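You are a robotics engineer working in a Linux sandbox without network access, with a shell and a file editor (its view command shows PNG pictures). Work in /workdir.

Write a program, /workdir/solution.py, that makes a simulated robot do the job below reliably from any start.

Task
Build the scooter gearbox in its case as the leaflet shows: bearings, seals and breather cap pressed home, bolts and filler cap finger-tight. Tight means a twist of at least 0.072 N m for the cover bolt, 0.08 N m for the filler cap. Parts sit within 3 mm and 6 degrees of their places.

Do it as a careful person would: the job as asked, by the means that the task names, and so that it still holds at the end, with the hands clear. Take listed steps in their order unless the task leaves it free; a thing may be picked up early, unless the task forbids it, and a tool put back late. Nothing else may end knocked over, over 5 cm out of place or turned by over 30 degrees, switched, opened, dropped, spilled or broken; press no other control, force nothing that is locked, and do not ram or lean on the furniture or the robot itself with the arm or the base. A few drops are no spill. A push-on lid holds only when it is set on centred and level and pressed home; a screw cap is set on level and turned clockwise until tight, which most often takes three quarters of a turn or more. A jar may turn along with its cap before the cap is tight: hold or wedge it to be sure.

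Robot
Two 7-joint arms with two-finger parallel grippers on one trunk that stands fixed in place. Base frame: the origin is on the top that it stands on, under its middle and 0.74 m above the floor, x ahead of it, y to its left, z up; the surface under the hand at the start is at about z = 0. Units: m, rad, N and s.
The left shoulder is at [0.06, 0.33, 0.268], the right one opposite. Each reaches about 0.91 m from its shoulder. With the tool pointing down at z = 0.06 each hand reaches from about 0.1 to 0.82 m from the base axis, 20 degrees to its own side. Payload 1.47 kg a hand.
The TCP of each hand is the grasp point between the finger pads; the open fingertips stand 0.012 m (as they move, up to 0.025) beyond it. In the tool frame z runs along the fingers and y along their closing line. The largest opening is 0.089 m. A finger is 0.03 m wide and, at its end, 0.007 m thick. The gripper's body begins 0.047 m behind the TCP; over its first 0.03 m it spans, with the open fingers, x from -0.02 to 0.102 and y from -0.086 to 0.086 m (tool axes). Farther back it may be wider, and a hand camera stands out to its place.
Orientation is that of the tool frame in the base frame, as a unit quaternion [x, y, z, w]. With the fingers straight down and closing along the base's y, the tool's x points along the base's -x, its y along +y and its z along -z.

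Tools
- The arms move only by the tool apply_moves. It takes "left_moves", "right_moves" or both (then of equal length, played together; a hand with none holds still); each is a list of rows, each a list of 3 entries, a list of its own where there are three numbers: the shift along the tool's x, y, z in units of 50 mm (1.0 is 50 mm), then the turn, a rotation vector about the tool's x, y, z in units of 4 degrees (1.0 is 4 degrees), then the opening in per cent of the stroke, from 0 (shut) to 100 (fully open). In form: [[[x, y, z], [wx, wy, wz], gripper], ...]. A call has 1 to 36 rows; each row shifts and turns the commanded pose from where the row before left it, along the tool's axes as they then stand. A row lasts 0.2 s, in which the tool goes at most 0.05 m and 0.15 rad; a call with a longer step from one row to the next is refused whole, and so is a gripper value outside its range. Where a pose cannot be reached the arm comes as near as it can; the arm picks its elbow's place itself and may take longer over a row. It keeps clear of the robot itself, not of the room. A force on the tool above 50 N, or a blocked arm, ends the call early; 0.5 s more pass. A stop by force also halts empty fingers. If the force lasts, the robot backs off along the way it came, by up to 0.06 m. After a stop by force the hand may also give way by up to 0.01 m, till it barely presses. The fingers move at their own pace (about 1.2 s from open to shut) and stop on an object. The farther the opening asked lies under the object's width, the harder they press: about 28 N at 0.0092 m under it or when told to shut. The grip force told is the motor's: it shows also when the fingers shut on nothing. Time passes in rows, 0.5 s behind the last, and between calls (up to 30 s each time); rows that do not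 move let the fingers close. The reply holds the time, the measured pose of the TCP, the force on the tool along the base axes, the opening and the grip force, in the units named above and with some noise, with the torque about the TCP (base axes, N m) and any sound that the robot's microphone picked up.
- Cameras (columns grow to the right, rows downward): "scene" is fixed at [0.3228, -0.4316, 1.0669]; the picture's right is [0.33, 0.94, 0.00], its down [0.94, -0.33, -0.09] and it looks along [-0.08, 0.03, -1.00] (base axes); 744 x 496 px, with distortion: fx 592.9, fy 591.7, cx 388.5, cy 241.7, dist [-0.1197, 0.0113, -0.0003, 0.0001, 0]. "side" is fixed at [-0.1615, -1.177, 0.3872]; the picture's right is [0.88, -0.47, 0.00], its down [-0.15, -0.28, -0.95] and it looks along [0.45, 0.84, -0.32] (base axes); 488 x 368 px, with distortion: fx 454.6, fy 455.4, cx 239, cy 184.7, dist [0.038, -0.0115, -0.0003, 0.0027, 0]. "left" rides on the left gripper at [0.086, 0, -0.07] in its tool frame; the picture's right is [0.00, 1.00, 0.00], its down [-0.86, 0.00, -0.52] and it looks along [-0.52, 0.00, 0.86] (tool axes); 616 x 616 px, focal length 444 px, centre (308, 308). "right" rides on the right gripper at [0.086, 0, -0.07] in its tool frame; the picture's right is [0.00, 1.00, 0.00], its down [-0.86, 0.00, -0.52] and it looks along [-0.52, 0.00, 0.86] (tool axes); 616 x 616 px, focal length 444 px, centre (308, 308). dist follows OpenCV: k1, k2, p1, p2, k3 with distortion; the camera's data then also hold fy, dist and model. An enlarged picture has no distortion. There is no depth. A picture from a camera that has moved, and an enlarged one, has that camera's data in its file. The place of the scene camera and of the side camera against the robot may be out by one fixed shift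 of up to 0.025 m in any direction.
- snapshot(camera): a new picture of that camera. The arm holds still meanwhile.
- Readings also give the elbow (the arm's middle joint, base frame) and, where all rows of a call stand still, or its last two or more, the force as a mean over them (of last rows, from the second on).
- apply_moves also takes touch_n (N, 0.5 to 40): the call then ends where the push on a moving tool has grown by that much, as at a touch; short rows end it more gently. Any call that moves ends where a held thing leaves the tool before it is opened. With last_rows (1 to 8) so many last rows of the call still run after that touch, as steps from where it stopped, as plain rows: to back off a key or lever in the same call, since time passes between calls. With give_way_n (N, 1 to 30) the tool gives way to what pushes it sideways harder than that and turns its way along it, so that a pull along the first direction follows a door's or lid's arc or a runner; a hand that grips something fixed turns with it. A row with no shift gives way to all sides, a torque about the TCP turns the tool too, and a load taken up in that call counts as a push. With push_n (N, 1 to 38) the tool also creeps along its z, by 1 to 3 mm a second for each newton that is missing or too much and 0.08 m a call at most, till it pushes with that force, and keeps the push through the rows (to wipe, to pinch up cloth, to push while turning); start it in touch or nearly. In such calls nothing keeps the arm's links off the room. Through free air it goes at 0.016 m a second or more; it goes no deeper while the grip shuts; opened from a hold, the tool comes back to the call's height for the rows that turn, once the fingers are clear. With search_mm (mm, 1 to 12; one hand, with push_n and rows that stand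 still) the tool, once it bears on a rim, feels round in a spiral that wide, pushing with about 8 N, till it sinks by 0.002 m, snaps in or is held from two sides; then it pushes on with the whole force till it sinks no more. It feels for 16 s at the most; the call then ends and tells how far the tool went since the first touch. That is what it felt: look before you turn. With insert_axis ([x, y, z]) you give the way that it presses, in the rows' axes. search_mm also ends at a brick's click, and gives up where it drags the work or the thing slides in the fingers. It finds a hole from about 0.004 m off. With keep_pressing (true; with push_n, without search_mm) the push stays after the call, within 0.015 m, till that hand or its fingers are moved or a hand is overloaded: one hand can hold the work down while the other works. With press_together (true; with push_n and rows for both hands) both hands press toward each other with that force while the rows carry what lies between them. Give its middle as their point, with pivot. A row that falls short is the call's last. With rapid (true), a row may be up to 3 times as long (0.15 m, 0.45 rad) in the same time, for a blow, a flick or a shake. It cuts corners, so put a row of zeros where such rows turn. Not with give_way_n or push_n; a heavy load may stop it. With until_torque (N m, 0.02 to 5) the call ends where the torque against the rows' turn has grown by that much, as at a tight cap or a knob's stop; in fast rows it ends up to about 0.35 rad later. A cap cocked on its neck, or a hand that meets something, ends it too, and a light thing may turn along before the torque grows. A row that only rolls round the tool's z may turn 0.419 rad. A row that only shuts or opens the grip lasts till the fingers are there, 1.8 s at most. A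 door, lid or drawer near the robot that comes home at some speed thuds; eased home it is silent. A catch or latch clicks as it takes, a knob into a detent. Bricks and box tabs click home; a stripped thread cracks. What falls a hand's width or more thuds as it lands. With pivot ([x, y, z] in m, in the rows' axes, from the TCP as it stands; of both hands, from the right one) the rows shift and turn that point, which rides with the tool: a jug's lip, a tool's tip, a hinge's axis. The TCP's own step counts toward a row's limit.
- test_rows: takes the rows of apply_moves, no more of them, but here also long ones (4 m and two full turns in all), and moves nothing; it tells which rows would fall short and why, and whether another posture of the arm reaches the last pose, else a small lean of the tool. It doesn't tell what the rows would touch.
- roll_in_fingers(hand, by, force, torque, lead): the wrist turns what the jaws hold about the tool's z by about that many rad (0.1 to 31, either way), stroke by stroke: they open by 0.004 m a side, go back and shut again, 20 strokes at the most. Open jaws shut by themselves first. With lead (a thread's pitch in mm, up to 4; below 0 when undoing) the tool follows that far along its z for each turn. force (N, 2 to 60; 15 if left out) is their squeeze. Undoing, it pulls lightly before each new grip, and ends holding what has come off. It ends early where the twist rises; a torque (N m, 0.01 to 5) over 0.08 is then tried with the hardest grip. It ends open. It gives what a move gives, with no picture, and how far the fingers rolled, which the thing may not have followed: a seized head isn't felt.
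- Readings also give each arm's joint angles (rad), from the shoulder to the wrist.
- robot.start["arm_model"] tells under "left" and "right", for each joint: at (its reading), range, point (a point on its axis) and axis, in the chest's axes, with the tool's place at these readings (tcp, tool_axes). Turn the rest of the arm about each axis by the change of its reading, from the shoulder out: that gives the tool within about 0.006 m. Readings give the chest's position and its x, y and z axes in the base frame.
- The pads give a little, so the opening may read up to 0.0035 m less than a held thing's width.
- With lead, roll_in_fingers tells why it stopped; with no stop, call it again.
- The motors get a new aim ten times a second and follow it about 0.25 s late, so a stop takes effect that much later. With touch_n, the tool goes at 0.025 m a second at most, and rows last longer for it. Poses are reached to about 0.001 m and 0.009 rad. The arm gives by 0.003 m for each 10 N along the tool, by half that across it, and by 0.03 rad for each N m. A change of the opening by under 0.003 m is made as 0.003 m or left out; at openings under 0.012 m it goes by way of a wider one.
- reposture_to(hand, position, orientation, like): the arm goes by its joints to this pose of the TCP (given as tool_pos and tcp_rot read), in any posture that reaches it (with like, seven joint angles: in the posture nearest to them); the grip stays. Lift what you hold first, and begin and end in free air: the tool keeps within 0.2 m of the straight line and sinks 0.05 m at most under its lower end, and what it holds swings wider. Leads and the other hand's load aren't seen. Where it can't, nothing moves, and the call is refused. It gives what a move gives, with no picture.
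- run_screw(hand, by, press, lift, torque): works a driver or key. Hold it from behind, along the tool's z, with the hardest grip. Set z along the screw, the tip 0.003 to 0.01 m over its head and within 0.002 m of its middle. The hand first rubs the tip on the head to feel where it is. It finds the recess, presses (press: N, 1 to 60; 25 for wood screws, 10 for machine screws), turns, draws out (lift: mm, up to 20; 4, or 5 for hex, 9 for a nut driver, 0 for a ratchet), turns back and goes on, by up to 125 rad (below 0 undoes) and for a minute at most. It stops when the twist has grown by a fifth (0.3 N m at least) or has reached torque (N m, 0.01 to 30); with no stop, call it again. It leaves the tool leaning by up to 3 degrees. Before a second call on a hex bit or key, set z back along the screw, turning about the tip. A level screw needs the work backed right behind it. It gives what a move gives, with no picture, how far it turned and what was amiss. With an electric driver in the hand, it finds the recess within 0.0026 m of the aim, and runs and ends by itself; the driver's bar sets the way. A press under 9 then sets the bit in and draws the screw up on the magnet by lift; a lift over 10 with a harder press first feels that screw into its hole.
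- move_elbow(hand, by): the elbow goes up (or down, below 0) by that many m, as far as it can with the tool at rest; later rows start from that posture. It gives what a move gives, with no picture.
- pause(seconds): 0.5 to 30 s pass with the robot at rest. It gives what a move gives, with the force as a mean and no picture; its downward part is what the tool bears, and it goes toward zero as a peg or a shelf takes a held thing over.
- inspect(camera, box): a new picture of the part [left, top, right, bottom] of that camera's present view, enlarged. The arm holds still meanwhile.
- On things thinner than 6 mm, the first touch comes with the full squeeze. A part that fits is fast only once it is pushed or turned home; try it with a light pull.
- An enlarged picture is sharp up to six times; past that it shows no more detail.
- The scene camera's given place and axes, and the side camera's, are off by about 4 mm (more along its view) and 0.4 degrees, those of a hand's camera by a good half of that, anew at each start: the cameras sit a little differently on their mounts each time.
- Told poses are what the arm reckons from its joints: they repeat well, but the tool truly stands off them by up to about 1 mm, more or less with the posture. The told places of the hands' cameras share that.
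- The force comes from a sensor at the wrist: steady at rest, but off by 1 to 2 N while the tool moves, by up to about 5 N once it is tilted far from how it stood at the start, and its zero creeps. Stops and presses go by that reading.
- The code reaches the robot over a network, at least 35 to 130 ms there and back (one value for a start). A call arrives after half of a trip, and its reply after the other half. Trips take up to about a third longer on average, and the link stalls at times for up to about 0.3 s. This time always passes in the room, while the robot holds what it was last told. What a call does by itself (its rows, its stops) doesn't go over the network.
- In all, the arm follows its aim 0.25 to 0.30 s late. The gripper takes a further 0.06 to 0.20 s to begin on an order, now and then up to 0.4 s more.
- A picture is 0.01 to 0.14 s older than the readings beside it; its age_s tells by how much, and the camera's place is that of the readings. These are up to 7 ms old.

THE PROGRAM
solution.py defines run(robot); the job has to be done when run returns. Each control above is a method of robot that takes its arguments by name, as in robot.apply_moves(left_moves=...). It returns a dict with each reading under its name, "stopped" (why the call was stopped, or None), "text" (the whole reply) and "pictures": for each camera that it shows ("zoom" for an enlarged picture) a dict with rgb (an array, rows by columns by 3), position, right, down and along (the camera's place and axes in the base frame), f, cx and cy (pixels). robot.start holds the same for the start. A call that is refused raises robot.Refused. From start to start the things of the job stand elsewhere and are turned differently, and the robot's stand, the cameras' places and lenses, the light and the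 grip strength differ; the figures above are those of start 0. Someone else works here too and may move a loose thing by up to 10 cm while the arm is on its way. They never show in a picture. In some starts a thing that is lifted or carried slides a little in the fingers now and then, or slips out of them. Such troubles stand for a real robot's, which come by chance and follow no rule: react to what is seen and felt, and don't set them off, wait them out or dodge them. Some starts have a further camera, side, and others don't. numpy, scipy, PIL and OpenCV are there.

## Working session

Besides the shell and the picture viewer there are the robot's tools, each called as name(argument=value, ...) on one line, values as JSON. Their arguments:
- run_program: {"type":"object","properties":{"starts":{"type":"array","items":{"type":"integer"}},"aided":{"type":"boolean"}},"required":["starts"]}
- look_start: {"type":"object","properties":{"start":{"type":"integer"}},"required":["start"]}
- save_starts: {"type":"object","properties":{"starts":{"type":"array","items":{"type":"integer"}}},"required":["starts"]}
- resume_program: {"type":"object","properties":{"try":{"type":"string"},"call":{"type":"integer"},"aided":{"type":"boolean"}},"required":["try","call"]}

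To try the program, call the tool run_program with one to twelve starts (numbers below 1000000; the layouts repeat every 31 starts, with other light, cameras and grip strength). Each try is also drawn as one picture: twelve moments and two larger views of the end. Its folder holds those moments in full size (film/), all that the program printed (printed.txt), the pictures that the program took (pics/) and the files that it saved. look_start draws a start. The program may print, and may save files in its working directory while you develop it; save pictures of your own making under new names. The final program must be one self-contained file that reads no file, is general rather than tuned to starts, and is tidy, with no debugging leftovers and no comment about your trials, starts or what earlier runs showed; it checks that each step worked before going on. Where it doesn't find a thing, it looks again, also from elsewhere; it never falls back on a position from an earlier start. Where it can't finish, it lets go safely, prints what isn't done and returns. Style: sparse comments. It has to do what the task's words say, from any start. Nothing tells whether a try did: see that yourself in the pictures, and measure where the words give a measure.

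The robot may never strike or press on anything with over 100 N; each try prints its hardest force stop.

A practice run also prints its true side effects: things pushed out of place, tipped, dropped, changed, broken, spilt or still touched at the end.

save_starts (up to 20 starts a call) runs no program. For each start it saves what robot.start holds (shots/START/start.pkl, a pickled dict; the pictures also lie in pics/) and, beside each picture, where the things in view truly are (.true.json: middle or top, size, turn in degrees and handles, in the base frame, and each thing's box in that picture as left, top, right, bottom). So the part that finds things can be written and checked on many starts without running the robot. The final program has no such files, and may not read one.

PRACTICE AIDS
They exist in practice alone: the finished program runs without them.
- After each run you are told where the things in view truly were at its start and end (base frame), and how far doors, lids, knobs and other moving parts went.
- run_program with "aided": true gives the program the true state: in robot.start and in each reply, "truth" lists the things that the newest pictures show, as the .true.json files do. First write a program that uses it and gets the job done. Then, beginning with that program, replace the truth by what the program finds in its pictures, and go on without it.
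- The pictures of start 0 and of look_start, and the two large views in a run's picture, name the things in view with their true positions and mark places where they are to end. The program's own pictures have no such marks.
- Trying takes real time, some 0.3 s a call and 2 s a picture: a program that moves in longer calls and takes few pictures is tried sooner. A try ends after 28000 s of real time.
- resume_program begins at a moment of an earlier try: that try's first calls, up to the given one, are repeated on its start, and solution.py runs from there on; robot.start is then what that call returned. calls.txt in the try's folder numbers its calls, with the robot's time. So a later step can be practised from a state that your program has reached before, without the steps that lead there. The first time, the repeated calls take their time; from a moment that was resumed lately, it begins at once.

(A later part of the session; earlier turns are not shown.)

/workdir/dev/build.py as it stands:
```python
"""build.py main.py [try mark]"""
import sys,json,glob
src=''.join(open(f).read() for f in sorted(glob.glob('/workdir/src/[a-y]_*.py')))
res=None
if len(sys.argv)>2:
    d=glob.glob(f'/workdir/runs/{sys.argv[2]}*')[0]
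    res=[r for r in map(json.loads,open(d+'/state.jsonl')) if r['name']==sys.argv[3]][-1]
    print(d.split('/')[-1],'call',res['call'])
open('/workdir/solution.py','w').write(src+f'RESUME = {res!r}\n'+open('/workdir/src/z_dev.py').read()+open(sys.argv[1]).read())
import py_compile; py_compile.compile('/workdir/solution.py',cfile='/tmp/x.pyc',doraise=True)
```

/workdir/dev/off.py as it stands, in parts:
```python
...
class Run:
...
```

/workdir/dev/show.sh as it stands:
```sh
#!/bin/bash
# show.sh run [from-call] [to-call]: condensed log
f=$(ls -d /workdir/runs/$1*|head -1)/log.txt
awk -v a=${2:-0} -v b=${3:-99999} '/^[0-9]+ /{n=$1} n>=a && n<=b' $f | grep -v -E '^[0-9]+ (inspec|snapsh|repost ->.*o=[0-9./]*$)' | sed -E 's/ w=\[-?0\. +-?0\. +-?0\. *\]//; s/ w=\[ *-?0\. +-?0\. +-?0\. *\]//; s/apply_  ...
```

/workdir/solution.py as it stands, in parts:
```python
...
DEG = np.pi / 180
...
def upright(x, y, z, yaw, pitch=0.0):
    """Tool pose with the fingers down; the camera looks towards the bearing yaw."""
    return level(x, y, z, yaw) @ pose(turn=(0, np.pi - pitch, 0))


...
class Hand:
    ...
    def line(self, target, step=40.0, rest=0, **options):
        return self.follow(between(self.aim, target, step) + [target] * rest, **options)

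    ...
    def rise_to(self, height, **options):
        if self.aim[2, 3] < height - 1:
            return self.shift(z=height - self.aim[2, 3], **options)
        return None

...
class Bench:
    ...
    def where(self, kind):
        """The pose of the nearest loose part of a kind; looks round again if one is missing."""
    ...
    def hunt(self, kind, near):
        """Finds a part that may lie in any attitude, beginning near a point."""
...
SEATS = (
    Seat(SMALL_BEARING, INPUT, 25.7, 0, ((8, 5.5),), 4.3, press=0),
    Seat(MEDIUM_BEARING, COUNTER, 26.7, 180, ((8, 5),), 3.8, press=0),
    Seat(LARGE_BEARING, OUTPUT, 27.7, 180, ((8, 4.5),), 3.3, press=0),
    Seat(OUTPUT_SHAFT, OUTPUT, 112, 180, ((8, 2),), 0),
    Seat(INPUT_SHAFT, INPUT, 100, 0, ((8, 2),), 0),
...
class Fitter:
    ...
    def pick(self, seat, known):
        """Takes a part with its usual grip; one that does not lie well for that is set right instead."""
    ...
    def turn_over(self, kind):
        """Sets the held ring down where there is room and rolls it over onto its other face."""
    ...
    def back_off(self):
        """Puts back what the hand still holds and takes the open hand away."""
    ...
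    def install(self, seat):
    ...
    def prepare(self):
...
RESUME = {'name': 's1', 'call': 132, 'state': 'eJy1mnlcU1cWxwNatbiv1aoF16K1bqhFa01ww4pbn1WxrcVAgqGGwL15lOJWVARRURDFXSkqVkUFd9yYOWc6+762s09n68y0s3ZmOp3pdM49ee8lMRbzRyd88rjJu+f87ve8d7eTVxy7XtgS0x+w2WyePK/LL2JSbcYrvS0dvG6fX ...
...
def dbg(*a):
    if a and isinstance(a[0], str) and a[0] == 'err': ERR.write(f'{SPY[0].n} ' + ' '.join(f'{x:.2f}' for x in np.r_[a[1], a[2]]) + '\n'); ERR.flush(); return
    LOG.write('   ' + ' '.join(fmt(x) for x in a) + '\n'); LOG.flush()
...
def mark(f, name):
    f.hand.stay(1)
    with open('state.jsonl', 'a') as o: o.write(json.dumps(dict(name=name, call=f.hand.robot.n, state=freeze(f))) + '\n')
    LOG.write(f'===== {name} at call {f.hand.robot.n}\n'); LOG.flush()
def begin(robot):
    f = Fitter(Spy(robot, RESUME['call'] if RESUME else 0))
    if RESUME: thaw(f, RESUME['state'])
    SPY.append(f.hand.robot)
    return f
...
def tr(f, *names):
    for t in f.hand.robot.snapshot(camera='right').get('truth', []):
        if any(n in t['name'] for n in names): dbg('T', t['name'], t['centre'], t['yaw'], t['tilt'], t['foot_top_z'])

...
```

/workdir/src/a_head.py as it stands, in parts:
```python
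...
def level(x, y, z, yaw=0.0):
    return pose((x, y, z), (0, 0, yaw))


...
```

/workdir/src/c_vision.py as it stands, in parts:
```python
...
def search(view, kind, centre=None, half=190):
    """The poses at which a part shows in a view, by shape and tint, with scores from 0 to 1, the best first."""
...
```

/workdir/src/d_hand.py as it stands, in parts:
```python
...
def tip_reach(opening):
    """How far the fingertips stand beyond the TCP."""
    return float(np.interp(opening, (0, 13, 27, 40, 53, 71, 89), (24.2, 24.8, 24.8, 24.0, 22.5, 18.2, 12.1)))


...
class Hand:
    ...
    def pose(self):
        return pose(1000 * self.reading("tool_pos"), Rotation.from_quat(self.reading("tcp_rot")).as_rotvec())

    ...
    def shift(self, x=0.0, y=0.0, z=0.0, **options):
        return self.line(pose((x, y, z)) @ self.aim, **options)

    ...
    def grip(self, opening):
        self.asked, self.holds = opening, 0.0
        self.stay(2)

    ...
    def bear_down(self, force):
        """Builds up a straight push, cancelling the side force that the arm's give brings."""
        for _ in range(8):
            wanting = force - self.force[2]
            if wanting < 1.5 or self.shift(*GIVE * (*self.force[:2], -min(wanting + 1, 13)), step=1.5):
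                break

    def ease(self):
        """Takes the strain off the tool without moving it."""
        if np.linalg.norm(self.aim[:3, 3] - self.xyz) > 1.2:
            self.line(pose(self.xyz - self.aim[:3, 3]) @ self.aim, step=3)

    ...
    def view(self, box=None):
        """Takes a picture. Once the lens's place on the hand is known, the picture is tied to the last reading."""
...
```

resume_program(try="039_start526", call=132, aided=true)

```text
start 526: the program ran to its end; ended at 207 s after 9 calls; force stops 0; side effects: none; picture: runs/040_start526/film.png
truly, at the start (base frame, m): input shaft middle [0.399, -0.324, 0.047], turned -84.0 degrees; countershaft middle [0.408, -0.408, 0.032], turned -84.0 degrees; output shaft middle [0.417, -0.493, 0.052], turned -84.0 degrees; final gear middle [0.247, -0.643, 0.011], turned -86.0 degrees; thrust washer middle [0.379, -0.557, 0.015], turned -105.0 degrees; hollow dowel middle [0.098, -0.649, 0.009], turned -73.0 degrees; hollow dowel middle [0.384, -0.729, 0.009], turned -124.0 degrees; case gasket middle [0.35, -0.109, 0.013], turned -100.0 degrees; gearbox cover middle [0.126, -0.164, 0.009], turned -90.0 degrees; small ball bearing middle [0.11, -0.508, 0.005], turned -70.0 degrees; medium ball bearing middle [0.078, -0.594, 0.006], turned -109.0 degrees; large ball bearing middle [0.139, -0.758, 0.006], turned -92.0 degrees; cover bolt middle [0.428, -0.639, 0.018], turned -91.0 degrees; cover bolt middle [0.428, -0.675, 0.018], turned -91.0 degrees; cover bolt middle [0.427, -0.711, 0.018], turned -91.0 degrees; cover bolt middle [0.426, -0.747, 0.018], turned -91.0 degrees
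truly, at the end (base frame, m): input shaft middle [0.399, -0.324, 0.047], turned -84.0 degrees; countershaft middle [0.408, -0.408, 0.032], turned -84.0 degrees; output shaft middle [0.417, -0.493, 0.052], turned -84.0 degrees; final gear middle [0.247, -0.643, 0.011], turned -86.0 degrees; thrust washer middle [0.379, -0.557, 0.015], turned -105.0 degrees; hollow dowel middle [0.098, -0.649, 0.009], turned -73.0 degrees; hollow dowel middle [0.384, -0.729, 0.009], turned -124.0 degrees; case gasket middle [0.35, -0.109, 0.013], turned -100.0 degrees; gearbox cover middle [0.126, -0.164, 0.009], turned -90.0 degrees; small ball bearing middle [0.237, -0.483, 0.032], turned -113.0 degrees; medium ball bearing middle [0.078, -0.594, 0.006], turned -109.0 degrees; large ball bearing middle [0.139, -0.758, 0.006], turned -92.0 degrees; cover bolt middle [0.428, -0.639, 0.018], turned -91.0 degrees; cover bolt middle [0.428, -0.675, 0.018], turned -91.0 degrees; cover bolt middle [0.427, -0.711, 0.018], turned -91.0 degrees; cover bolt middle [0.426, -0.747, 0.018], turned -91.0 degrees
```

```bash
cd /workdir && cat > dev/x_flip.py <<'EOF'
def run(robot):
    f = begin(robot); hand = f.hand
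    if not RESUME:
        left = Hand(hand.robot, 'left')
        left.rise_to(390); left.line(upright(320,170,400,-20*DEG))
        f.prepare(); mark(f, 's0')
    first = int(RESUME['name'][1:]) if RESUME else 0
    try:
        for n, seat in list(enumerate(SEATS))[first:LAST]:
            dbg('#####', n, seat.kind.name); kind = seat.kind
            f.missed, f.origin, hand.left_at = [], None, None
            try:
                f.pick(seat, f.bench.where(kind)); f.turn_over(kind)
            except Trouble as e: dbg('TROUBLE', e)
            f.back_off()
            tr(f, kind.name.split()[0])
            dbg('FLIPPED')
            f.bench.loose.append((kind, f.bench.hunt(kind, hand.left_at)))
            f.install(seat); mark(f, f's{n + 1}')
        print('done')
    except (GiveUp, Trouble) as e:
        print('gave up at', n, e); dbg('GAVE UP', e)
EOF
python dev/build.py dev/x_flip.py 038_start501 s0; echo "LAST = 3" >> solution.py
```

```text
038_start501 call 52
```

resume_program(try="038_start501", call=52, aided=true)

```text
start 501: the program ran to its end; ended at 871 s after 470 calls; force stops 2, the hardest at 56 N; side effects: none; picture: runs/041_start501/film.png
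truly, at the start (base frame, m): input shaft middle [0.409, -0.348, 0.047], turned -96.0 degrees; countershaft middle [0.401, -0.432, 0.032], turned -96.0 degrees; output shaft middle [0.393, -0.517, 0.052], turned -96.0 degrees; final gear middle [0.248, -0.641, 0.011], turned -70.0 degrees; thrust washer middle [0.348, -0.602, 0.015], turned -86.0 degrees; hollow dowel middle [0.213, -0.725, 0.009], turned -108.0 degrees; hollow dowel middle [0.286, -0.724, 0.009], turned -74.0 degrees; case gasket middle [0.361, -0.119, 0.013], turned -79.0 degrees; gearbox cover middle [0.179, -0.164, 0.009], turned -93.0 degrees; small ball bearing middle [0.023, -0.497, 0.005], turned -113.0 degrees; medium ball bearing middle [0.127, -0.682, 0.006], turned -116.0 degrees; large ball bearing middle [0.054, -0.651, 0.006], turned -65.0 degrees; cover bolt middle [0.414, -0.602, 0.018], turned -89.0 degrees; cover bolt middle [0.415, -0.638, 0.018], turned -89.0 degrees; cover bolt middle [0.416, -0.674, 0.018], turned -89.0 degrees; cover bolt middle [0.416, -0.71, 0.018], turned -89.0 degrees
truly, at the end (base frame, m): input shaft middle [0.409, -0.348, 0.047], turned -96.0 degrees; countershaft middle [0.401, -0.432, 0.032], turned -96.0 degrees; output shaft middle [0.393, -0.517, 0.052], turned -96.0 degrees; final gear middle [0.248, -0.641, 0.011], turned -70.0 degrees; thrust washer middle [0.348, -0.602, 0.015], turned -86.0 degrees; hollow dowel middle [0.213, -0.725, 0.009], turned -108.0 degrees; hollow dowel middle [0.286, -0.724, 0.009], turned -74.0 degrees; case gasket middle [0.361, -0.119, 0.013], turned -79.0 degrees; gearbox cover middle [0.179, -0.164, 0.009], turned -93.0 degrees; small ball bearing middle [0.24, -0.373, 0.021], turned -13.0 degrees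; medium ball bearing middle [0.127, -0.682, 0.006], turned -116.0 degrees; large ball bearing middle [0.054, -0.651, 0.006], turned -65.0 degrees; cover bolt middle [0.414, -0.602, 0.018], turned -89.0 degrees; cover bolt middle [0.415, -0.638, 0.018], turned -89.0 degrees; cover bolt middle [0.416, -0.674, 0.018], turned -89.0 degrees; cover bolt middle [0.416, -0.71, 0.018], turned -89.0 degrees
the fingers met something beside the small bearing; starting over
the fingers missed the small bearing; starting over
the fingers missed the small bearing; starting over
the fingers missed the small bearing; starting over
the fingers missed the small bearing; starting over
the fingers missed the small bearing; starting over
the fingers missed the small bearing; starting over
the fingers missed the small bearing; starting over
the fingers missed the small bearing; starting over
the fingers missed the small bearing; starting over
gave up at 0 the small bearing could not be fitted
```

```bash
cd /workdir && dev/show.sh 041 62 215 | grep -v -E "r1 d=\[[-0-9. ]* 1.3\]" | sed 's/np.float64//g; s/T=\[[^]]*\]//; s/|| stops so far.*//' | cut -c1-190
```

```text
62 r7 d=[ 0. 0. 17.5] g=43.6 touch_n=5 -> t=116 p=[ 23.1 -496.6 29.9] yaw=-180.0 tilt=[0. 0.] F=[ 0. 0.1 -0.1]  o=43.3/0
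63 r2 d=[0. 0. 0.] g=0.0 -> t=117 p=[ 23.1 -496.6 29.9] yaw=-180.0 tilt=[0. 0.] F=[0.1 0.5 0.6]  o=31.9/28
 grip 31.90 [-0. 0.4 0.77] [0.1 0.5 0.6]
 ref [ 0.03 0.42 19.79] [ 0.06 0.24 19.78] [ 0.2 0.24 19.63] [0.12 0.14] 0.98 0.98
65 r6 d=[ 0. 0. -25.] g=0.0 -> t=119 p=[ 23.2 -496.4 54.8] yaw=-180.0 tilt=[0. 0.] F=[ 0.1 -0.2 -0.4]  o=31.9/28
 turn over [ 80. -580. 10.] 160.00 18.21
66 r11 d=[ 0. 0. -54.6] g=0.0 -> t=124 p=[ 23.1 -497.2 109.5] yaw=-180.0 tilt=[0. 0.] F=[ 0.2 0.2 -0.2]  o=31.9/28
67 r3 d=[ 0. 0. -101.3] g=0.0 -> t=126 p=[ 23. -496.3 210.7] yaw=-180.0 tilt=[0. 0.] F=[ 0.1 0.2 -0.6]  o=31.9/28
68 r2 d=[-9.5 42.9 0. ] g=0.0 -> t=127 p=[ 14.1 -539.7 210.6] yaw=-180.0 tilt=[0. 0.1] F=[ 0. 0.2 -0.4]  o=31.9/28
69 reposture_to REFUSED it found no way there; nothing moved
70 reposture_to REFUSED it found no way there; nothing moved
80 r5 d=[ -0.7 -0.4 150.2] g=0.0 -> t=147 p=[ 79.8 -579.2 59.5] yaw=159.9 tilt=[ 0.3 -0.2] F=[-0.2 0.4 -0.2]  o=31.9/28
 hold [ 0.06 0.24 19.78] [ 0.06 -0. -0.01] -0.03 [0.07 0.17] 0.99
82 r4 d=[ 0. -0. 10.] w=[-0. -0.2 -0. ] g=0.0 touch_n=6 -> t=149 p=[ 79.7 -579.6 49.7] yaw=159.9 tilt=[ 0.3 -0.2] F=[ 0. 0.1 -0.2]  o=31.9/28
 lined [-0.14 0.09 -0.1 ]
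 fed -0.00 [0.1 2.4 6.7]
100 r1 d=[-0. 0.6 -2.1] g=0.0 -> t=164 p=[ 79.8 -580.1 29.9] yaw=159.9 tilt=[ 0.3 -0.2] F=[0. 0.2 0.8]  o=31.9/28
101 r2 d=[0. 0. 0.] g=37.9 -> t=166 p=[ 79.7 -580.1 29.8] yaw=159.9 tilt=[ 0.3 -0.2] F=[-0.1 0.1 0.1]  o=37.6/0
102 r4 d=[ 0. 0. -15.5] g=37.9 -> t=167 p=[ 79.6 -580. 45. ] yaw=159.9 tilt=[ 0.3 -0.2] F=[0. 0.1 0. ]  o=37.6/0
103 r2 d=[0. 0. 0.] g=37.6 -> t=168 p=[ 79.7 -579.9 44.9] yaw=159.9 tilt=[ 0.3 -0.2] F=[ 0.1 0. -0.1]  o=37.6/0
104 r10 d=[-21.6 -0.2 -24.9] w=[ 0.2 63.9 0.1] g=37.6 -> t=171 p=[ 65.5 -574.5 60.7] yaw=159.9 tilt=[ 48.4 -17.7] F=[-0.2 1.1 0.1]  o=37.6/0
 look small bearing [-0.48 -0.21 0.04] 0.04 0.96
106 r6 d=[-28. 0.4 13.2] g=37.6 touch_n=4 -> t=173 p=[ 64.8 -575.2 28.9] yaw=159.9 tilt=[ 48.4 -17.7] F=[-0.2 1. 0. ]  o=37.6/0
107 r3 d=[-3.6 0. 1.8] g=37.6 touch_n=3 -> t=174 p=[ 64.7 -575.3 25.6] yaw=159.9 tilt=[ 48.4 -17.7] F=[-0.2 0.7 0.4]  o=37.6/0
108 r2 d=[0. 0. 0.] g=0.0 -> t=175 p=[ 64.6 -575.3 25.6] yaw=159.9 tilt=[ 48.4 -17.7] F=[-0.2 0.5 0.4]  o=31.9/28
 rolling 31.90 [-0.64 -0.29 0.36] [-0.2 0.5 0.4]
109 r13 d=[42. 0. 1.9] w=[ 0. -87. 0.] g=0.0 -> t=179 p=[ 97.7 -587.5 44.7] yaw=160.0 tilt=[-21.1 7.7] F=[ 0. -0.1 -0.5]  o=31.9/28
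110 r10 d=[ 5.5 0. 12.9] g=0.0 touch_n=2 -> t=182 p=[ 97.5 -587.4 33.1] yaw=160.0 tilt=[-21. 7.7] F=[0.5 0. 0.7]  o=31.9/28 STOP row 10: touch
 rolled 31.90 [-0.24 -0.56 0.83] [0.5 0. 0.7]
111 r2 d=[0. 0. 0.] g=35.6 -> t=183 p=[ 96.8 -586.8 32.8] yaw=160.0 tilt=[-21. 7.7] F=[ 0.2 -0.2 0.2]  o=35.9/0
112 r7 d=[-28.2 0. -4.3] w=[ 0. 51. 0.] g=35.6 touch_n=4 -> t=185 p=[ 69.9 -577.7 38.6] yaw=160.0 tilt=[25.4 -9.2] F=[-0.2 0.3 0.2]  o=35.9/0
113 r3 d=[-1.9 0. 3.5] g=35.6 touch_n=3 -> t=186 p=[ 69.6 -577.4 34.2] yaw=160.1 tilt=[25.3 -9.1] F=[0. 0.5 0.1]  o=35.9/0
114 r2 d=[0. 0. 0.] g=0.0 -> t=188 p=[ 69.6 -577.4 34.2] yaw=160.1 tilt=[25.2 -9.2] F=[-0.2 0.6 0.3]  o=31.9/28
 rolling 31.90 [-0.87 -0.49 0.05] [-0.2 0.6 0.3]
115 r9 d=[22.8 0. -7.2] w=[ 0. -52. 0.] g=0.0 -> t=190 p=[ 86.5 -583.6 44.3] yaw=160.2 tilt=[-21.8 8. ] F=[ 0.1 0. -0.5]  o=31.9/28
116 r10 d=[ 5.7 0. 12.8] g=0.0 touch_n=2 -> t=193 p=[ 86.4 -583.6 32.8] yaw=160.1 tilt=[-21.7 8. ] F=[0.3 0. 0.4]  o=31.9/28 STOP row 10: touch
 rolled 31.90 [-0.97 -0.54 0.42] [0.3 0. 0.4]
117 r2 d=[0. 0. 0.] g=35.6 -> t=194 p=[ 86.4 -583.6 32.7] yaw=160.1 tilt=[-21.7 8. ] F=[ 0.1 -0.1 -0.2]  o=35.9/0
118 r7 d=[-12.2 0. -27.4] g=35.6 -> t=196 p=[ 86.5 -583.2 62.7] yaw=160.1 tilt=[-21.6 7.9] F=[-0.2 0.1 -0.1]  o=35.9/0
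 T small ball bearing [0.083, -0.582, 0.005] -85.00 180 [0.0, 0.01]
 FLIPPED
120 r4 d=[ -59.9 0. -134.5] g=35.6 -> t=198 p=[ 86.7 -582.9 210.1] yaw=160.2 tilt=[-21.5 7.7] F=[-0.1 -0.1 0. ]  o=35.9/0
122 r2 d=[0. 0. 0.] g=35.6 -> t=200 p=[ 15.6 -573.9 259.9] yaw=174.3 tilt=[14.7 -1.4] F=[ 0.1 0.3 -0.1]  o=35.9/0
 sighting [ 83.35 -582.51 5. ] ((0.89), 3) ((0.68), 22) ((0.62), 22)
 sighting [ 74.13 -594.25 5. ] ((0.89), 3) ((0.88), 3) ((0.88), 3)
 sighting [ 92.57 -594.25 5. ] ((0.89), 3) ((0.89), 3) ((0.88), 3)
 sighting [ 69.94 -580. 5. ] ((0.88), 3) ((0.88), 3) ((0.7), 4)
 sighting [ 86.71 -569.1 5. ] ((0.89), 3) ((0.88), 3) ((0.66), 15)
 sighting [ 74.97 -640.35 5. ] ((0.02), 85) ((0.02), 90) ((0.02), 91)
131 r2 d=[0. 0. 0.] g=35.6 -> t=212 p=[ 17.2 -596.2 260.2] yaw=14.7 tilt=[-14.2 -3.7] F=[ 0.2 -0.3 -0.1]  o=35.9/0
 second [ 82.98 -582.03 6.34] 0.65 0.35
 second [ 82.98 -582.03 6.35] 0.66 0.35
 second [ 82.99 -582.03 6.33] 0.66 0.31
 second [ 82.97 -582.03 6.39] 0.64 0.36
 second [ 82.99 -582.02 6.34] 0.66 0.28
 found [ 82.99 -582.03 6.33] 0.31
 usual 15 0.31
140 r5 d=[ 0. 0. 129.2] g=43.6 -> t=227 p=[ 82.7 -581.6 80.8] yaw=-160.4 tilt=[0.3 0.1] F=[-0.1 0. 0.2]  o=44.1/0
 look small bearing [ 0.5 -0.18 -0.7 ] 0.63 0.96
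142 r3 d=[ 0.5 0.3 33.7] g=43.6 touch_n=5 -> t=229 p=[ 83.6 -582. 46.9] yaw=-160.4 tilt=[0.3 0.1] F=[0.1 0.1 0. ]  o=44.1/0
143 r7 d=[ 0. 0. 17.5] g=43.6 touch_n=5 -> t=231 p=[ 83.8 -582.1 30. ] yaw=-160.4 tilt=[0.2 0. ] F=[0. 0.2 0. ]  o=44.1/0
144 r2 d=[0. 0. 0.] g=0.0 -> t=233 p=[ 83.7 -582.1 30. ] yaw=-160.4 tilt=[0.2 0. ] F=[0. 0.1 0.3]  o=31.3/27
 grip 31.30 [0.14 0.08 0.35] [0. 0.1 0.3]
 ref [-0.29 0.01 19.37] [-0.32 0.23 19.37] [-0.74 0.24 19.82] [0.38 0.04] 0.99 0.99
146 r5 d=[ 0. 0. -25.] g=0.0 -> t=235 p=[ 83.8 -582.5 55.1] yaw=-160.4 tilt=[ 0.2 -0.1] F=[ 0.1 0. -0.3]  o=31.3/28
 carry 109.01 0.00
147 r14 d=[300.9 -15. -54.4] w=[ -0.1 0. -70.4] g=0.0 -> t=238 p=[ 239.1 -371.8 109.2] yaw=-89.8 tilt=[ 0.1 -0.1] F=[ 0. 0.1 -0.4]  o=31.3/28
 hold [-0.32 0.23 19.37] [ 0.01 -0. 0.01] -0.01 [0.28 0.07] 0.88
 locate [-0.23 -0.09 0.22] -0.11 0.61
150 r5 d=[-0.3 -0.1 50.8] w=[-0. 0.3 -0. ] g=0.0 touch_n=6 -> t=242 p=[ 240.1 -372.2 58.3] yaw=-89.8 tilt=[ 0.1 -0.1] F=[ 0. 0.1 -0.4]  o=31.3/28
 hold [-0.31 0.23 19.38] [ 0.01 -0. -0.01] 0.00 [0.38 0.08] 0.85
 locate [ 0.25 -0.07 0.32] -0.07 0.53
153 r1 d=[0. 0.5 2.8] w=[-0. 0.1 -0. ] g=0.0 touch_n=6 -> t=243 p=[ 240.1 -372.2 55.4] yaw=-89.7 tilt=[0.1 0.6] F=[ 0. 0.4 -0.4]  o=31.3/28
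 lined [0.05 0.25 0.01]
 fed 4.11 [0.2 0. 0. ]
159 r2 d=[0. 0. 0.] g=34.3 -> t=248 p=[ 240. -372.4 49.5] yaw=-89.8 tilt=[0.1 0.6] F=[-0.2 0.2 0.1]  o=34.4/0
160 r4 d=[ 0.1 0. -15.5] g=34.3 -> t=250 p=[ 241. -372.6 64.7] yaw=-89.8 tilt=[0.1 0.6] F=[ 0.3 0. -0.1]  o=34.4/0
161 r2 d=[0. 0. 0.] g=0.0 -> t=252 p=[ 241. -372.6 64.7] yaw=-89.8 tilt=[0.1 0.6] F=[-0.1 0. -0.1]  o=0.0/20
162 r11 d=[-0.2 0.2 16.2] w=[ 0.1 -0.4 0. ] g=0.0 touch_n=4 -> t=254 p=[ 241. -372.6 50.5] yaw=-89.8 tilt=[-0.2 0.2] F=[-0.1 0. 0.4]  o=0.0/20 STOP row 11: touch
 touch 0.29
163 r3 d=[-0. -0. 3.9] g=0.0 -> t=256 p=[ 241.1 -372.5 50.4] yaw=-89.9 tilt=[-0.5 0.2] F=[-4.5 1.8 17.8]  o=0.0/21
 press 0.19 [-4.5 1.8 17.8] False
164 r3 d=[ 0.2 -0.6 3.4] g=0.0 -> t=257 p=[ 241.1 -372.6 50.4] yaw=-89.9 tilt=[-0.5 0.2] F=[-5.9 4.1 30.9]  o=0.0/22
 press 0.19 [-5.9 4.1 30.9] False
165 r2 d=[ 0.6 -0.8 2.4] g=0.0 -> t=258 p=[ 241.1 -372.5 50.4] yaw=-89.9 tilt=[-0.6 0.1] F=[-7.6 3.9 40. ]  o=0.0/22
 press 0.19 [-7.6 3.9 40. ] False
166 r4 d=[-0.8 2.3 -9.6] g=0.0 -> t=259 p=[ 241.2 -372.7 50.5] yaw=-89.8 tilt=[-0.2 0.2] F=[0. 0. 0.8]  o=0.0/20
167 r3 d=[ 0. 0. -10.] g=0.0 -> t=261 p=[ 241.5 -372.4 60.2] yaw=-89.8 tilt=[ 0.1 -0.1] F=[-0.1 0. -0.1]  o=0.0/20
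168 r2 d=[0. 0. 0.] g=35.6 -> t=262 p=[ 240.2 -372.4 59.7] yaw=-89.8 tilt=[ 0. -0.2] F=[-2.6 0. 0.3]  o=35.7/0
169 r1 d=[-0. -0.8 -4.4] w=[ 0. -0.1 0. ] g=35.6 touch_n=5 -> t=263 p=[ 240.4 -372.4 64.7] yaw=-89.8 tilt=[ 0. -0.2] F=[-1.9 -0.1 -0.5]  o=35.7/0
170 r7 d=[ 0. 0. 17.5] g=35.6 touch_n=5 -> t=264 p=[ 240.1 -372.5 64. ] yaw=-89.8 tilt=[ 0. -0.2] F=[-1.5 -0.9 -0.5]  o=35.7/0 STOP row 2: touch
 TROUBLE the fingers met something beside the small bearing
171 r7 d=[ 0. 0. -30.] g=35.6 -> t=266 p=[ 241.1 -372.1 94.5] yaw=-89.8 tilt=[ 0.1 -0.1] F=[0. 0. 0.1]  o=35.9/0
172 r1 d=[ 0. 0. -9.2] g=43.6 -> t=268 p=[ 240.5 -372.4 103.3] yaw=-89.8 tilt=[ 0.1 -0.1] F=[0. 0. 0.]  o=44.1/0
173 r2 d=[ 0. -0.4 0. ] g=43.6 -> t=269 p=[ 240.5 -372.4 103.3] yaw=-89.8 tilt=[ 0.1 -0.1] F=[ 0.1 -0.1 0.1]  o=44.1/0
 locate [ 0.15 -0.26 0.23] -0.07 0.65
 revisit [ 0.02 -0.01 0.04] [-0.02 -0.04] 0.94
 found [ 240.21 -372.76 20.92] 0.04
176 r2 d=[-0.2 0.3 7.7] g=43.6 -> t=271 p=[ 240.6 -372.3 96.4] yaw=-89.8 tilt=[ 0. -0.2] F=[-0.1 0. 0.2]  o=44.1/0
177 r2 d=[0. 0. 0.] g=0.0 -> t=272 p=[ 240.4 -372.3 95.5] yaw=-89.8 tilt=[ 0.1 -0.1] F=[ 0. -0.2 0. ]  o=0.0/22
178 r3 d=[ 0. -0. 25.4] g=0.0 touch_n=4 -> t=274 p=[ 240.9 -372.8 70.7] yaw=-89.8 tilt=[ 0.1 -0.1] F=[-0.1 0.1 0.1]  o=0.0/22
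179 r15 d=[ 0. 0. 22.] g=0.0 touch_n=4 -> t=278 p=[ 240.8 -372.4 50.7] yaw=-89.9 tilt=[ 0.1 -0.1] F=[0. 0.2 0.3]  o=0.0/22 STOP row 15: touch
 touch 0.62
180 r3 d=[0. 0. 3.9] g=0.0 -> t=279 p=[ 241.3 -372.5 50.4] yaw=-89.8 tilt=[0.2 0. ] F=[-1. 1.2 14.8]  o=0.0/22
 press 0.32 [-1. 1.2 14.8] False
181 r3 d=[ 0.2 -0.1 3.9] g=0.0 -> t=280 p=[ 241.5 -372.3 50.5] yaw=-89.8 tilt=[-0.2 -0. ] F=[-7. 1.1 32.5]  o=0.0/22
 press 0.42 [-7. 1.1 32.5] False
182 r2 d=[ 0.2 -1. 2. ] g=0.0 -> t=281 p=[ 241.5 -372.3 50.5] yaw=-89.8 tilt=[-0.2 -0. ] F=[-7.2 2.8 40.9]  o=0.0/22
 press 0.42 [-7.2 2.8 40.9] False
183 r4 d=[ 0.1 2.4 -9.6] g=0.0 -> t=283 p=[ 242.2 -371.8 50.6] yaw=-89.8 tilt=[ 0.1 -0.1] F=[-0.1 0. 0.2]  o=0.0/22
184 r3 d=[ 0. 0. -10.] g=0.0 -> t=284 p=[ 242.1 -372.1 59.9] yaw=-89.9 tilt=[ 0.1 -0.1] F=[0. 0.1 0.2]  o=0.0/22
185 r2 d=[0. 0. 0.] g=35.6 -> t=286 p=[ 240.3 -372.1 59.5] yaw=-89.8 tilt=[-0.1 -0.1] F=[-3.5 -0.2 0.5]  o=35.3/0
186 r1 d=[-0.4 -1.3 -4.2] g=35.6 touch_n=5 -> t=287 p=[ 240.5 -373.3 63.7] yaw=-89.9 tilt=[ 0.1 -0.1] F=[-1.6 -1. -0.9]  o=35.7/0
187 r7 d=[ 0. 0. 17.5] g=35.6 touch_n=5 -> t=289 p=[ 240.4 -372.6 49.7] yaw=-89.9 tilt=[ 0.1 -0.1] F=[-1.3 -0.5 0.3]  o=35.7/0 STOP row 7: touch
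188 r2 d=[0. 0. 0.] g=0.0 -> t=290 p=[ 240.8 -372.6 50.2] yaw=-89.9 tilt=[0.2 0. ] F=[1.1 0.1 2.3]  o=0.0/23
 grip 0.00 [0.61 0.15 3. ] [1.1 0.1 2.3]
 TROUBLE the fingers missed the small bearing
189 r2 d=[0. 0. 0.] g=6.0 -> t=292 p=[ 241.3 -372.8 50.9] yaw=-89.9 tilt=[0.2 0. ] F=[1.4 0.5 5.5]  o=5.3/0
190 r7 d=[ 0. 0. -30.] g=6.0 -> t=294 p=[ 240.6 -372.9 79.1] yaw=-89.9 tilt=[0.2 0. ] F=[-0.1 0.1 -0.1]  o=6.1/0
191 r4 d=[ 0. 0. -130.3] g=6.0 -> t=296 p=[ 240. -372.9 209.8] yaw=-89.8 tilt=[0.2 0. ] F=[-0.1 -0.1 -0.1]  o=6.1/0
192 r1 d=[-6.9 29. 0. ] g=6.0 -> t=296 p=[ 269.5 -378.9 209.4] yaw=-89.9 tilt=[-0.2 -0. ] F=[0.1 0.1 0. ]  o=6.1/0
196 r2 d=[0. 0. 0.] g=6.0 -> t=311 p=[ 257.7 -442.5 260.4] yaw=-113.2 tilt=[ 5.8 13.6] F=[0. 0.3 0.1]  o=6.1/0
 sighting [ 241.68 -372.4 29. ] ((0.72), 2) ((0.71), 8) ((0.56), 8)
 sighting [ 260.12 -364.86 73. ] ((0.67), 24) ((0.63), 14) ((0.51), 16)
 sighting [ 227.43 -358.99 29. ] ((0.73), 1) ((0.73), 8) ((0.72), 1)
 sighting [ 230.78 -390. 5. ] ((0.52), 7) ((0.5), 8) ((0.46), 7)
 sighting [ 235.81 -328.82 73. ] ((0.02), 85) ((0.02), 97) ((0.01), 80)
 sighting [ 288.61 -317.08 5. ] ((0.01), 99) ((0.01), 75) ((0.01), 20)
205 r2 d=[0. 0. 0.] g=6.0 -> t=325 p=[ 280. -447.4 260.3] yaw=86.9 tilt=[ -0.9 -14.8] F=[0.1 0. 0.3]  o=6.1/0
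 second [ 240.2 -372.66 21.72] 0.57 0.17
 second [ 240.23 -372.68 21.77] 0.53 0.23
 second [ 240.28 -372.72 21.83] 0.56 0.75
 second [ 240.23 -372.69 21.74] 0.60 0.33
 found [ 240.23 -372.69 21.74] 0.33
210 reposture_to REFUSED it found no way there; nothing moved
```

```bash
cd /workdir && cat > dev/x_probe.py <<'EOF'
def run(robot):
    f = begin(robot); hand = f.hand; seat = SEATS[0]; kind = seat.kind
    hand.aim = hand.pose; hand.asked = 0
    home = level(240.2, -372.6, 25.7); yaw = -90 * DEG
    for opening, pitch, side in ((33.5, 0, 0), (35.5, 0, 0), (34, -12, 13), (34, -25, 13.5), (35.5, -25, 13.5)):
        tip = tip_reach(opening)
        tool = upright(*home[:2, 3], 24, yaw, pitch * DEG) @ pose(((15 if pitch else 0), 0, -tip))
        hand.line(pose((0, 0, 8)) @ tool, step=5, rest=1)
        hand.grip(opening)
        hand.line(pose((0, 0, -3)) @ tool, step=1.5, touch_n=6)
        dbg('probe', opening, pitch, hand.xyz - tool[:3, 3], hand.force)
        hand.bear_down(10)
        dbg('  pressed', hand.xyz - tool[:3, 3], hand.force)
        hand.view()
        hand.ease(); hand.shift(z=8)
    for x, y in ((240, -450), (262, -450)):
        hand.grip(0); hand.line(upright(x, y, 60, -90 * DEG), rest=1)
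        hand.line(upright(x, y, 44, -90 * DEG), step=1.5, touch_n=4); dbg('floor', hand.tips); hand.shift(z=12)
    tr(f, 'small')
EOF
python dev/build.py dev/x_probe.py 038_start501 s0; grep -n -m3 "^16[5-8] " runs/041_start501/calls.txt
```

```text
038_start501 call 52
165:165 258.0 s apply_moves
166:166 259.4 s apply_moves
167:167 260.7 s apply_moves
```

resume_program(try="041_start501", call=167, aided=true)

```text
start 501: the program ran to its end; ended at 321 s after 53 calls; force stops 0; side effects: none; picture: runs/042_start501/film.png
truly, at the start (base frame, m): input shaft middle [0.409, -0.348, 0.047], turned -96.0 degrees; countershaft middle [0.401, -0.432, 0.032], turned -96.0 degrees; output shaft middle [0.393, -0.517, 0.052], turned -96.0 degrees; final gear middle [0.248, -0.641, 0.011], turned -70.0 degrees; thrust washer middle [0.348, -0.602, 0.015], turned -86.0 degrees; hollow dowel middle [0.213, -0.725, 0.009], turned -108.0 degrees; hollow dowel middle [0.286, -0.724, 0.009], turned -74.0 degrees; case gasket middle [0.361, -0.119, 0.013], turned -79.0 degrees; gearbox cover middle [0.179, -0.164, 0.009], turned -93.0 degrees; small ball bearing middle [0.023, -0.497, 0.005], turned -113.0 degrees; medium ball bearing middle [0.127, -0.682, 0.006], turned -116.0 degrees; large ball bearing middle [0.054, -0.651, 0.006], turned -65.0 degrees; cover bolt middle [0.414, -0.602, 0.018], turned -89.0 degrees; cover bolt middle [0.415, -0.638, 0.018], turned -89.0 degrees; cover bolt middle [0.416, -0.674, 0.018], turned -89.0 degrees; cover bolt middle [0.416, -0.71, 0.018], turned -89.0 degrees
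truly, at the end (base frame, m):
```

```bash
cd /workdir && grep -E "^   " runs/042*/log.txt | cut -c1-150; python - <<'EOF'
import cv2, numpy as np, glob
P=sorted(glob.glob('/workdir/runs/042*/pics/*right.png'))
cv2.imwrite('/tmp/b.jpg', np.hstack([cv2.imread(p) for p in (P[-6],P[-4],P[-2])]))
EOF
```

```text
   probe 33.50 0 [ 0.9 -0.1  0.5] [0.1 0.3 0.7]
     pressed [ 1.  -0.2  0.4] [-2.4  0.6 11.2]
   probe 35.50 0 [ 1.   -0.2   0.62] [0.  0.  0.7]
     pressed [ 1.   -0.3   0.52] [-2.1  0.2 11.2]
   probe 34 -12 [ 0.5  -3.21  6.84] [-2.1 -5.3  1. ]
     pressed [ 0.   -5.01 -0.16] [-2.  -3.  14.6]
   probe 34 -25 [ 0.9  -2.6   7.77] [-1.4 -4.2 -0.3]
     pressed [ 0.2  -3.    0.07] [-1.  -2.5  8.8]
   probe 35.50 -25 [ 0.   -1.83  1.86] [-4.3 -3.5  7.6]
     pressed [ 0.1  -2.83  0.16] [-1.5 -3.2 15.1]
   floor 24.20
   floor 24.30
```

View /tmp/b.jpg

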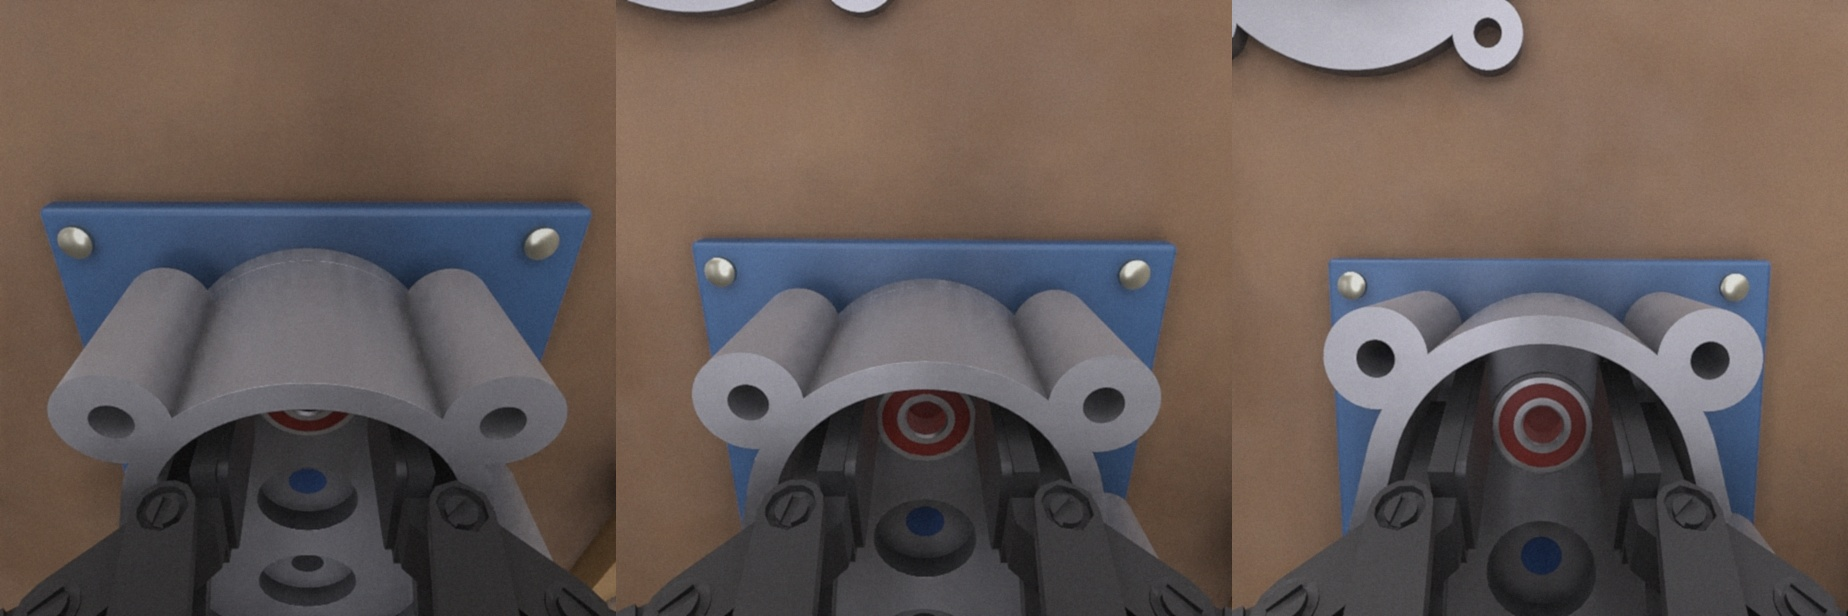

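```bash
cd /workdir && cat > dev/x_probe.py <<'EOF'
def run(robot):
    f = begin(robot); hand = f.hand; seat = SEATS[0]; kind = seat.kind
    hand.aim = hand.pose; hand.asked = 0
    home = level(240.4, -372.6, 25.7); yaw = -90 * DEG
    for opening, force, shut in ((35, 5, 0), (35, 10, 0), (35, 20, 0), (35, 10, 29.5)):
        tip = tip_reach(opening)
        tool = upright(*home[:2, 3], 24, yaw, 0) @ pose((0, 0, -tip))
        hand.line(pose((0, 0, 8)) @ tool, step=5, rest=1)
        hand.grip(opening)
        hand.line(pose((0, 0, -3)) @ tool, step=1.5, touch_n=6)
        hand.bear_down(force)
        dbg('pressed', force, hand.xyz - tool[:3, 3], hand.force)
        hand.grip(shut)
        dbg('  closed', hand.opening, hand.xyz - tool[:3, 3], hand.force)
        hand.ease(); dbg('  eased', hand.opening)
        hand.shift(z=3, step=1.5, touch_n=6)
        dbg('  lifted', hand.opening, hand.force); tr(f, 'small')
        hand.grip(opening)
    hand.shift(z=30)
    tr(f, 'small')
EOF
python dev/build.py dev/x_probe.py 038_start501 s0
```

```text
038_start501 call 52
```

resume_program(try="041_start501", call=167, aided=true)

```text
start 501: the program ran to its end; ended at 306 s after 39 calls; force stops 1, the hardest at 50 N; side effects: none; picture: runs/043_start501/film.png
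truly, at the start (base frame, m): input shaft middle [0.409, -0.348, 0.047], turned -96.0 degrees; countershaft middle [0.401, -0.432, 0.032], turned -96.0 degrees; output shaft middle [0.393, -0.517, 0.052], turned -96.0 degrees; final gear middle [0.248, -0.641, 0.011], turned -70.0 degrees; thrust washer middle [0.348, -0.602, 0.015], turned -86.0 degrees; hollow dowel middle [0.213, -0.725, 0.009], turned -108.0 degrees; hollow dowel middle [0.286, -0.724, 0.009], turned -74.0 degrees; case gasket middle [0.361, -0.119, 0.013], turned -79.0 degrees; gearbox cover middle [0.179, -0.164, 0.009], turned -93.0 degrees; small ball bearing middle [0.023, -0.497, 0.005], turned -113.0 degrees; medium ball bearing middle [0.127, -0.682, 0.006], turned -116.0 degrees; large ball bearing middle [0.054, -0.651, 0.006], turned -65.0 degrees; cover bolt middle [0.414, -0.602, 0.018], turned -89.0 degrees; cover bolt middle [0.415, -0.638, 0.018], turned -89.0 degrees; cover bolt middle [0.416, -0.674, 0.018], turned -89.0 degrees; cover bolt middle [0.416, -0.71, 0.018], turned -89.0 degrees
truly, at the end (base frame, m): input shaft middle [0.409, -0.348, 0.047], turned -96.0 degrees; countershaft middle [0.401, -0.432, 0.032], turned -96.0 degrees; output shaft middle [0.393, -0.517, 0.052], turned -96.0 degrees; final gear middle [0.248, -0.641, 0.011], turned -70.0 degrees; thrust washer middle [0.348, -0.602, 0.015], turned -86.0 degrees; hollow dowel middle [0.213, -0.725, 0.009], turned -108.0 degrees; hollow dowel middle [0.286, -0.724, 0.009], turned -74.0 degrees; case gasket middle [0.361, -0.119, 0.013], turned -79.0 degrees; gearbox cover middle [0.179, -0.164, 0.009], turned -93.0 degrees; small ball bearing middle [0.24, -0.373, 0.021], turned -13.0 degrees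; medium ball bearing middle [0.127, -0.682, 0.006], turned -116.0 degrees; large ball bearing middle [0.054, -0.651, 0.006], turned -65.0 degrees; cover bolt middle [0.414, -0.602, 0.018], turned -89.0 degrees; cover bolt middle [0.415, -0.638, 0.018], turned -89.0 degrees; cover bolt middle [0.416, -0.674, 0.018], turned -89.0 degrees; cover bolt middle [0.416, -0.71, 0.018], turned -89.0 degrees
```

```bash
cd /workdir && grep -E "^   " runs/043*/log.txt | cut -c1-150
```

```text
   pressed 5 [ 0.5  -0.4   0.49] [-1.8  0.1  7.7]
     closed 0.00 [ 1.8  -0.6   2.19] [-0.2  0.3  1. ]
     eased 0.00
     lifted 0.00 [ 0.   0.1 -0.1]
   T small ball bearing [0.24, -0.373, 0.021] -13.00 180 [0.016, 0.026]
   pressed 10 [ 0.1  -0.1   0.19] [-1.8 -0.9 11.2]
     closed 0.00 [1.8  0.2  2.29] [0.2 0.  0.1]
     eased 0.00
     lifted 0.00 [ 0.3  0.1 -0.2]
   T small ball bearing [0.24, -0.373, 0.021] -13.00 180 [0.016, 0.026]
   pressed 20 [ 0.3  -0.5   0.29] [-3.1  1.8 20.2]
     closed 28.80 [-0.2  -0.9   1.19] [-2.6  0.9 23.4]
     eased 0.00
     lifted 0.00 [0.1 0.3 0. ]
   pressed 10 [ 0.5  -0.6   0.39] [-3.8  0.3 13.4]
     closed 19.90 [ 1.9  -1.    2.79] [-0.9  1.1 10.7]
     eased 29.60
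     lifted 29.20 [0.2 0.  0.1]
   T small ball bearing [0.24, -0.373, 0.021] -13.00 180 [0.016, 0.026]
   T small ball bearing [0.24, -0.373, 0.021] -13.00 180 [0.016, 0.026]
```

```bash
cd /workdir && python - <<'EOF'
exec(open('/workdir/dev/off.py').read())
R=Run('041')
cv2.imwrite('/tmp/b.png', np.vstack([np.hstack([cv2.resize(cv2.imread(R.pic[n]),None,fx=1.4,fy=1.4,interpolation=cv2.INTER_CUBIC) for n in ns]) for ns in ((64,145),(81,148))]))
import re
for k in (0,1,2,16,17):
    out=[]
    for d in sorted(glob.glob('/workdir/runs/03[1-8]*')):
        t=open(d+'/log.txt').read()
        m=re.search(r'##### %d .*?(=====|\Z)'%k,t,re.S)
        if m:
            p=re.findall(r'press (\S+) \[.* (\S+?) *\] (\w+)',m[0]); tc=re.findall(r'touch (\S+)',m[0])
            if len(p)>1 and p[-1][2]=='True': out.append((round(float(p[0][0])-float(p[-1][0]),1),float(p[-1][0]),int(float(p[-2][1]))))
    print(k,out)
EOF
```

```text
0 [(1.1, -0.23, 16), (0.9, 0.96, 16), (1.2, -0.01, 27), (1.2, 0.25, 27), (1.2, -0.09, 27), (1.1, 0.29, 27), (0.8, 0.3, 15), (0.9, 0.19, 14), (1.0, 0.34, 15), (1.1, -0.09, 13), (0.9, 0.18, 27), (1.3, 0.46, 28), (1.1, 0.57, 14), (0.9, 0.18, 14), (0.8, 0.46, 15), (1.2, 0.47, 29), (1.2, 0.44, 15), (0.8, 0.69, 16), (1.1, 0.07, 26), (1.0, 0.37, 14), (1.1, 0.58, 30), (1.2, 0.46, 13), (1.2, 0.14, 31), (0.9, 0.28, 15), (1.1, 0.43, 14), (1.3, 0.42, 29), (1.1, 0.41, 15), (1.2, 0.09, 14)]
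1 [(0.8, 0.13, 15), (0.9, 0.8, 27), (0.8, 0.15, 16), (1.3, 0.7, 16), (1.1, 0.21, 26), (1.0, 0.35, 15), (1.2, 0.04, 15), (1.2, 0.28, 14), (1.0, 0.03, 16), (0.9, 0.17, 16), (0.8, 0.16, 28), (1.2, 0.27, 14), (0.9, 0.05, 27), (0.9, 0.63, 28), (1.4, 0.03, 30), (1.2, 0.25, 27), (1.0, 0.12, 16), (0.8, 0.88, 14), (1.2, -0.14, 29), (0.8, 0.21, 14), (1.0, 0.08, 14), (0.9, 0.33, 27), (1.1, 0.19, 27), (1.2, 0.15, 28), (1.1, 0.28, 14), (1.4, 0.16, 27), (0.9, 0.18, 13), (0.9, 0.38, 15)]
2 [(0.8, 0.25, 15), (1.0, 1.08, 14), (1.2, 0.21, 28), (1.1, 0.84, 27), (1.0, 0.31, 14), (1.0, 0.3, 15), (1.2, 0.22, 15), (1.3, 0.3, 13), (1.0, 0.13, 28), (0.9, -0.04, 14), (1.1, 0.25, 27), (1.2, 0.26, 26), (1.0, 0.09, 14), (0.8, 0.6, 13), (1.2, 0.57, 14), (0.8, 0.55, 27), (0.9, 0.46, 13), (1.0, 0.24, 15), (0.7, -0.03, 14), (0.9, 0.51, 14), (0.8, 0.19, 27), (1.3, 0.18, 15), (1.0, 0.26, 15), (1.1, 0.28, 14), (0.8, 0.59, 13), (1.0, -0.02, 15), (0.9, 0.25, 15), (0.9, -0.14, 29)]
16 [(1.0, 0.28, 14), (0.9, 1.02, 14), (0.9, 0.63, 14), (1.2, 0.58, 14), (1.0, 0.44, 14), (0.9, 0.75, 14), (1.2, 0.19, 13), (0.8, 1.28, 15), (1.1, 0.61, 14), (1.0, 0.63, 14), (1.4, 0.06, 15)]
17 [(1.0, 0.31, 13), (1.0, 0.44, 15), (1.1, 0.32, 14), (0.8, 0.45, 15), (0.7, 0.54, 16), (0.9, 0.44, 13), (0.8, 0.67, 14)]
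```

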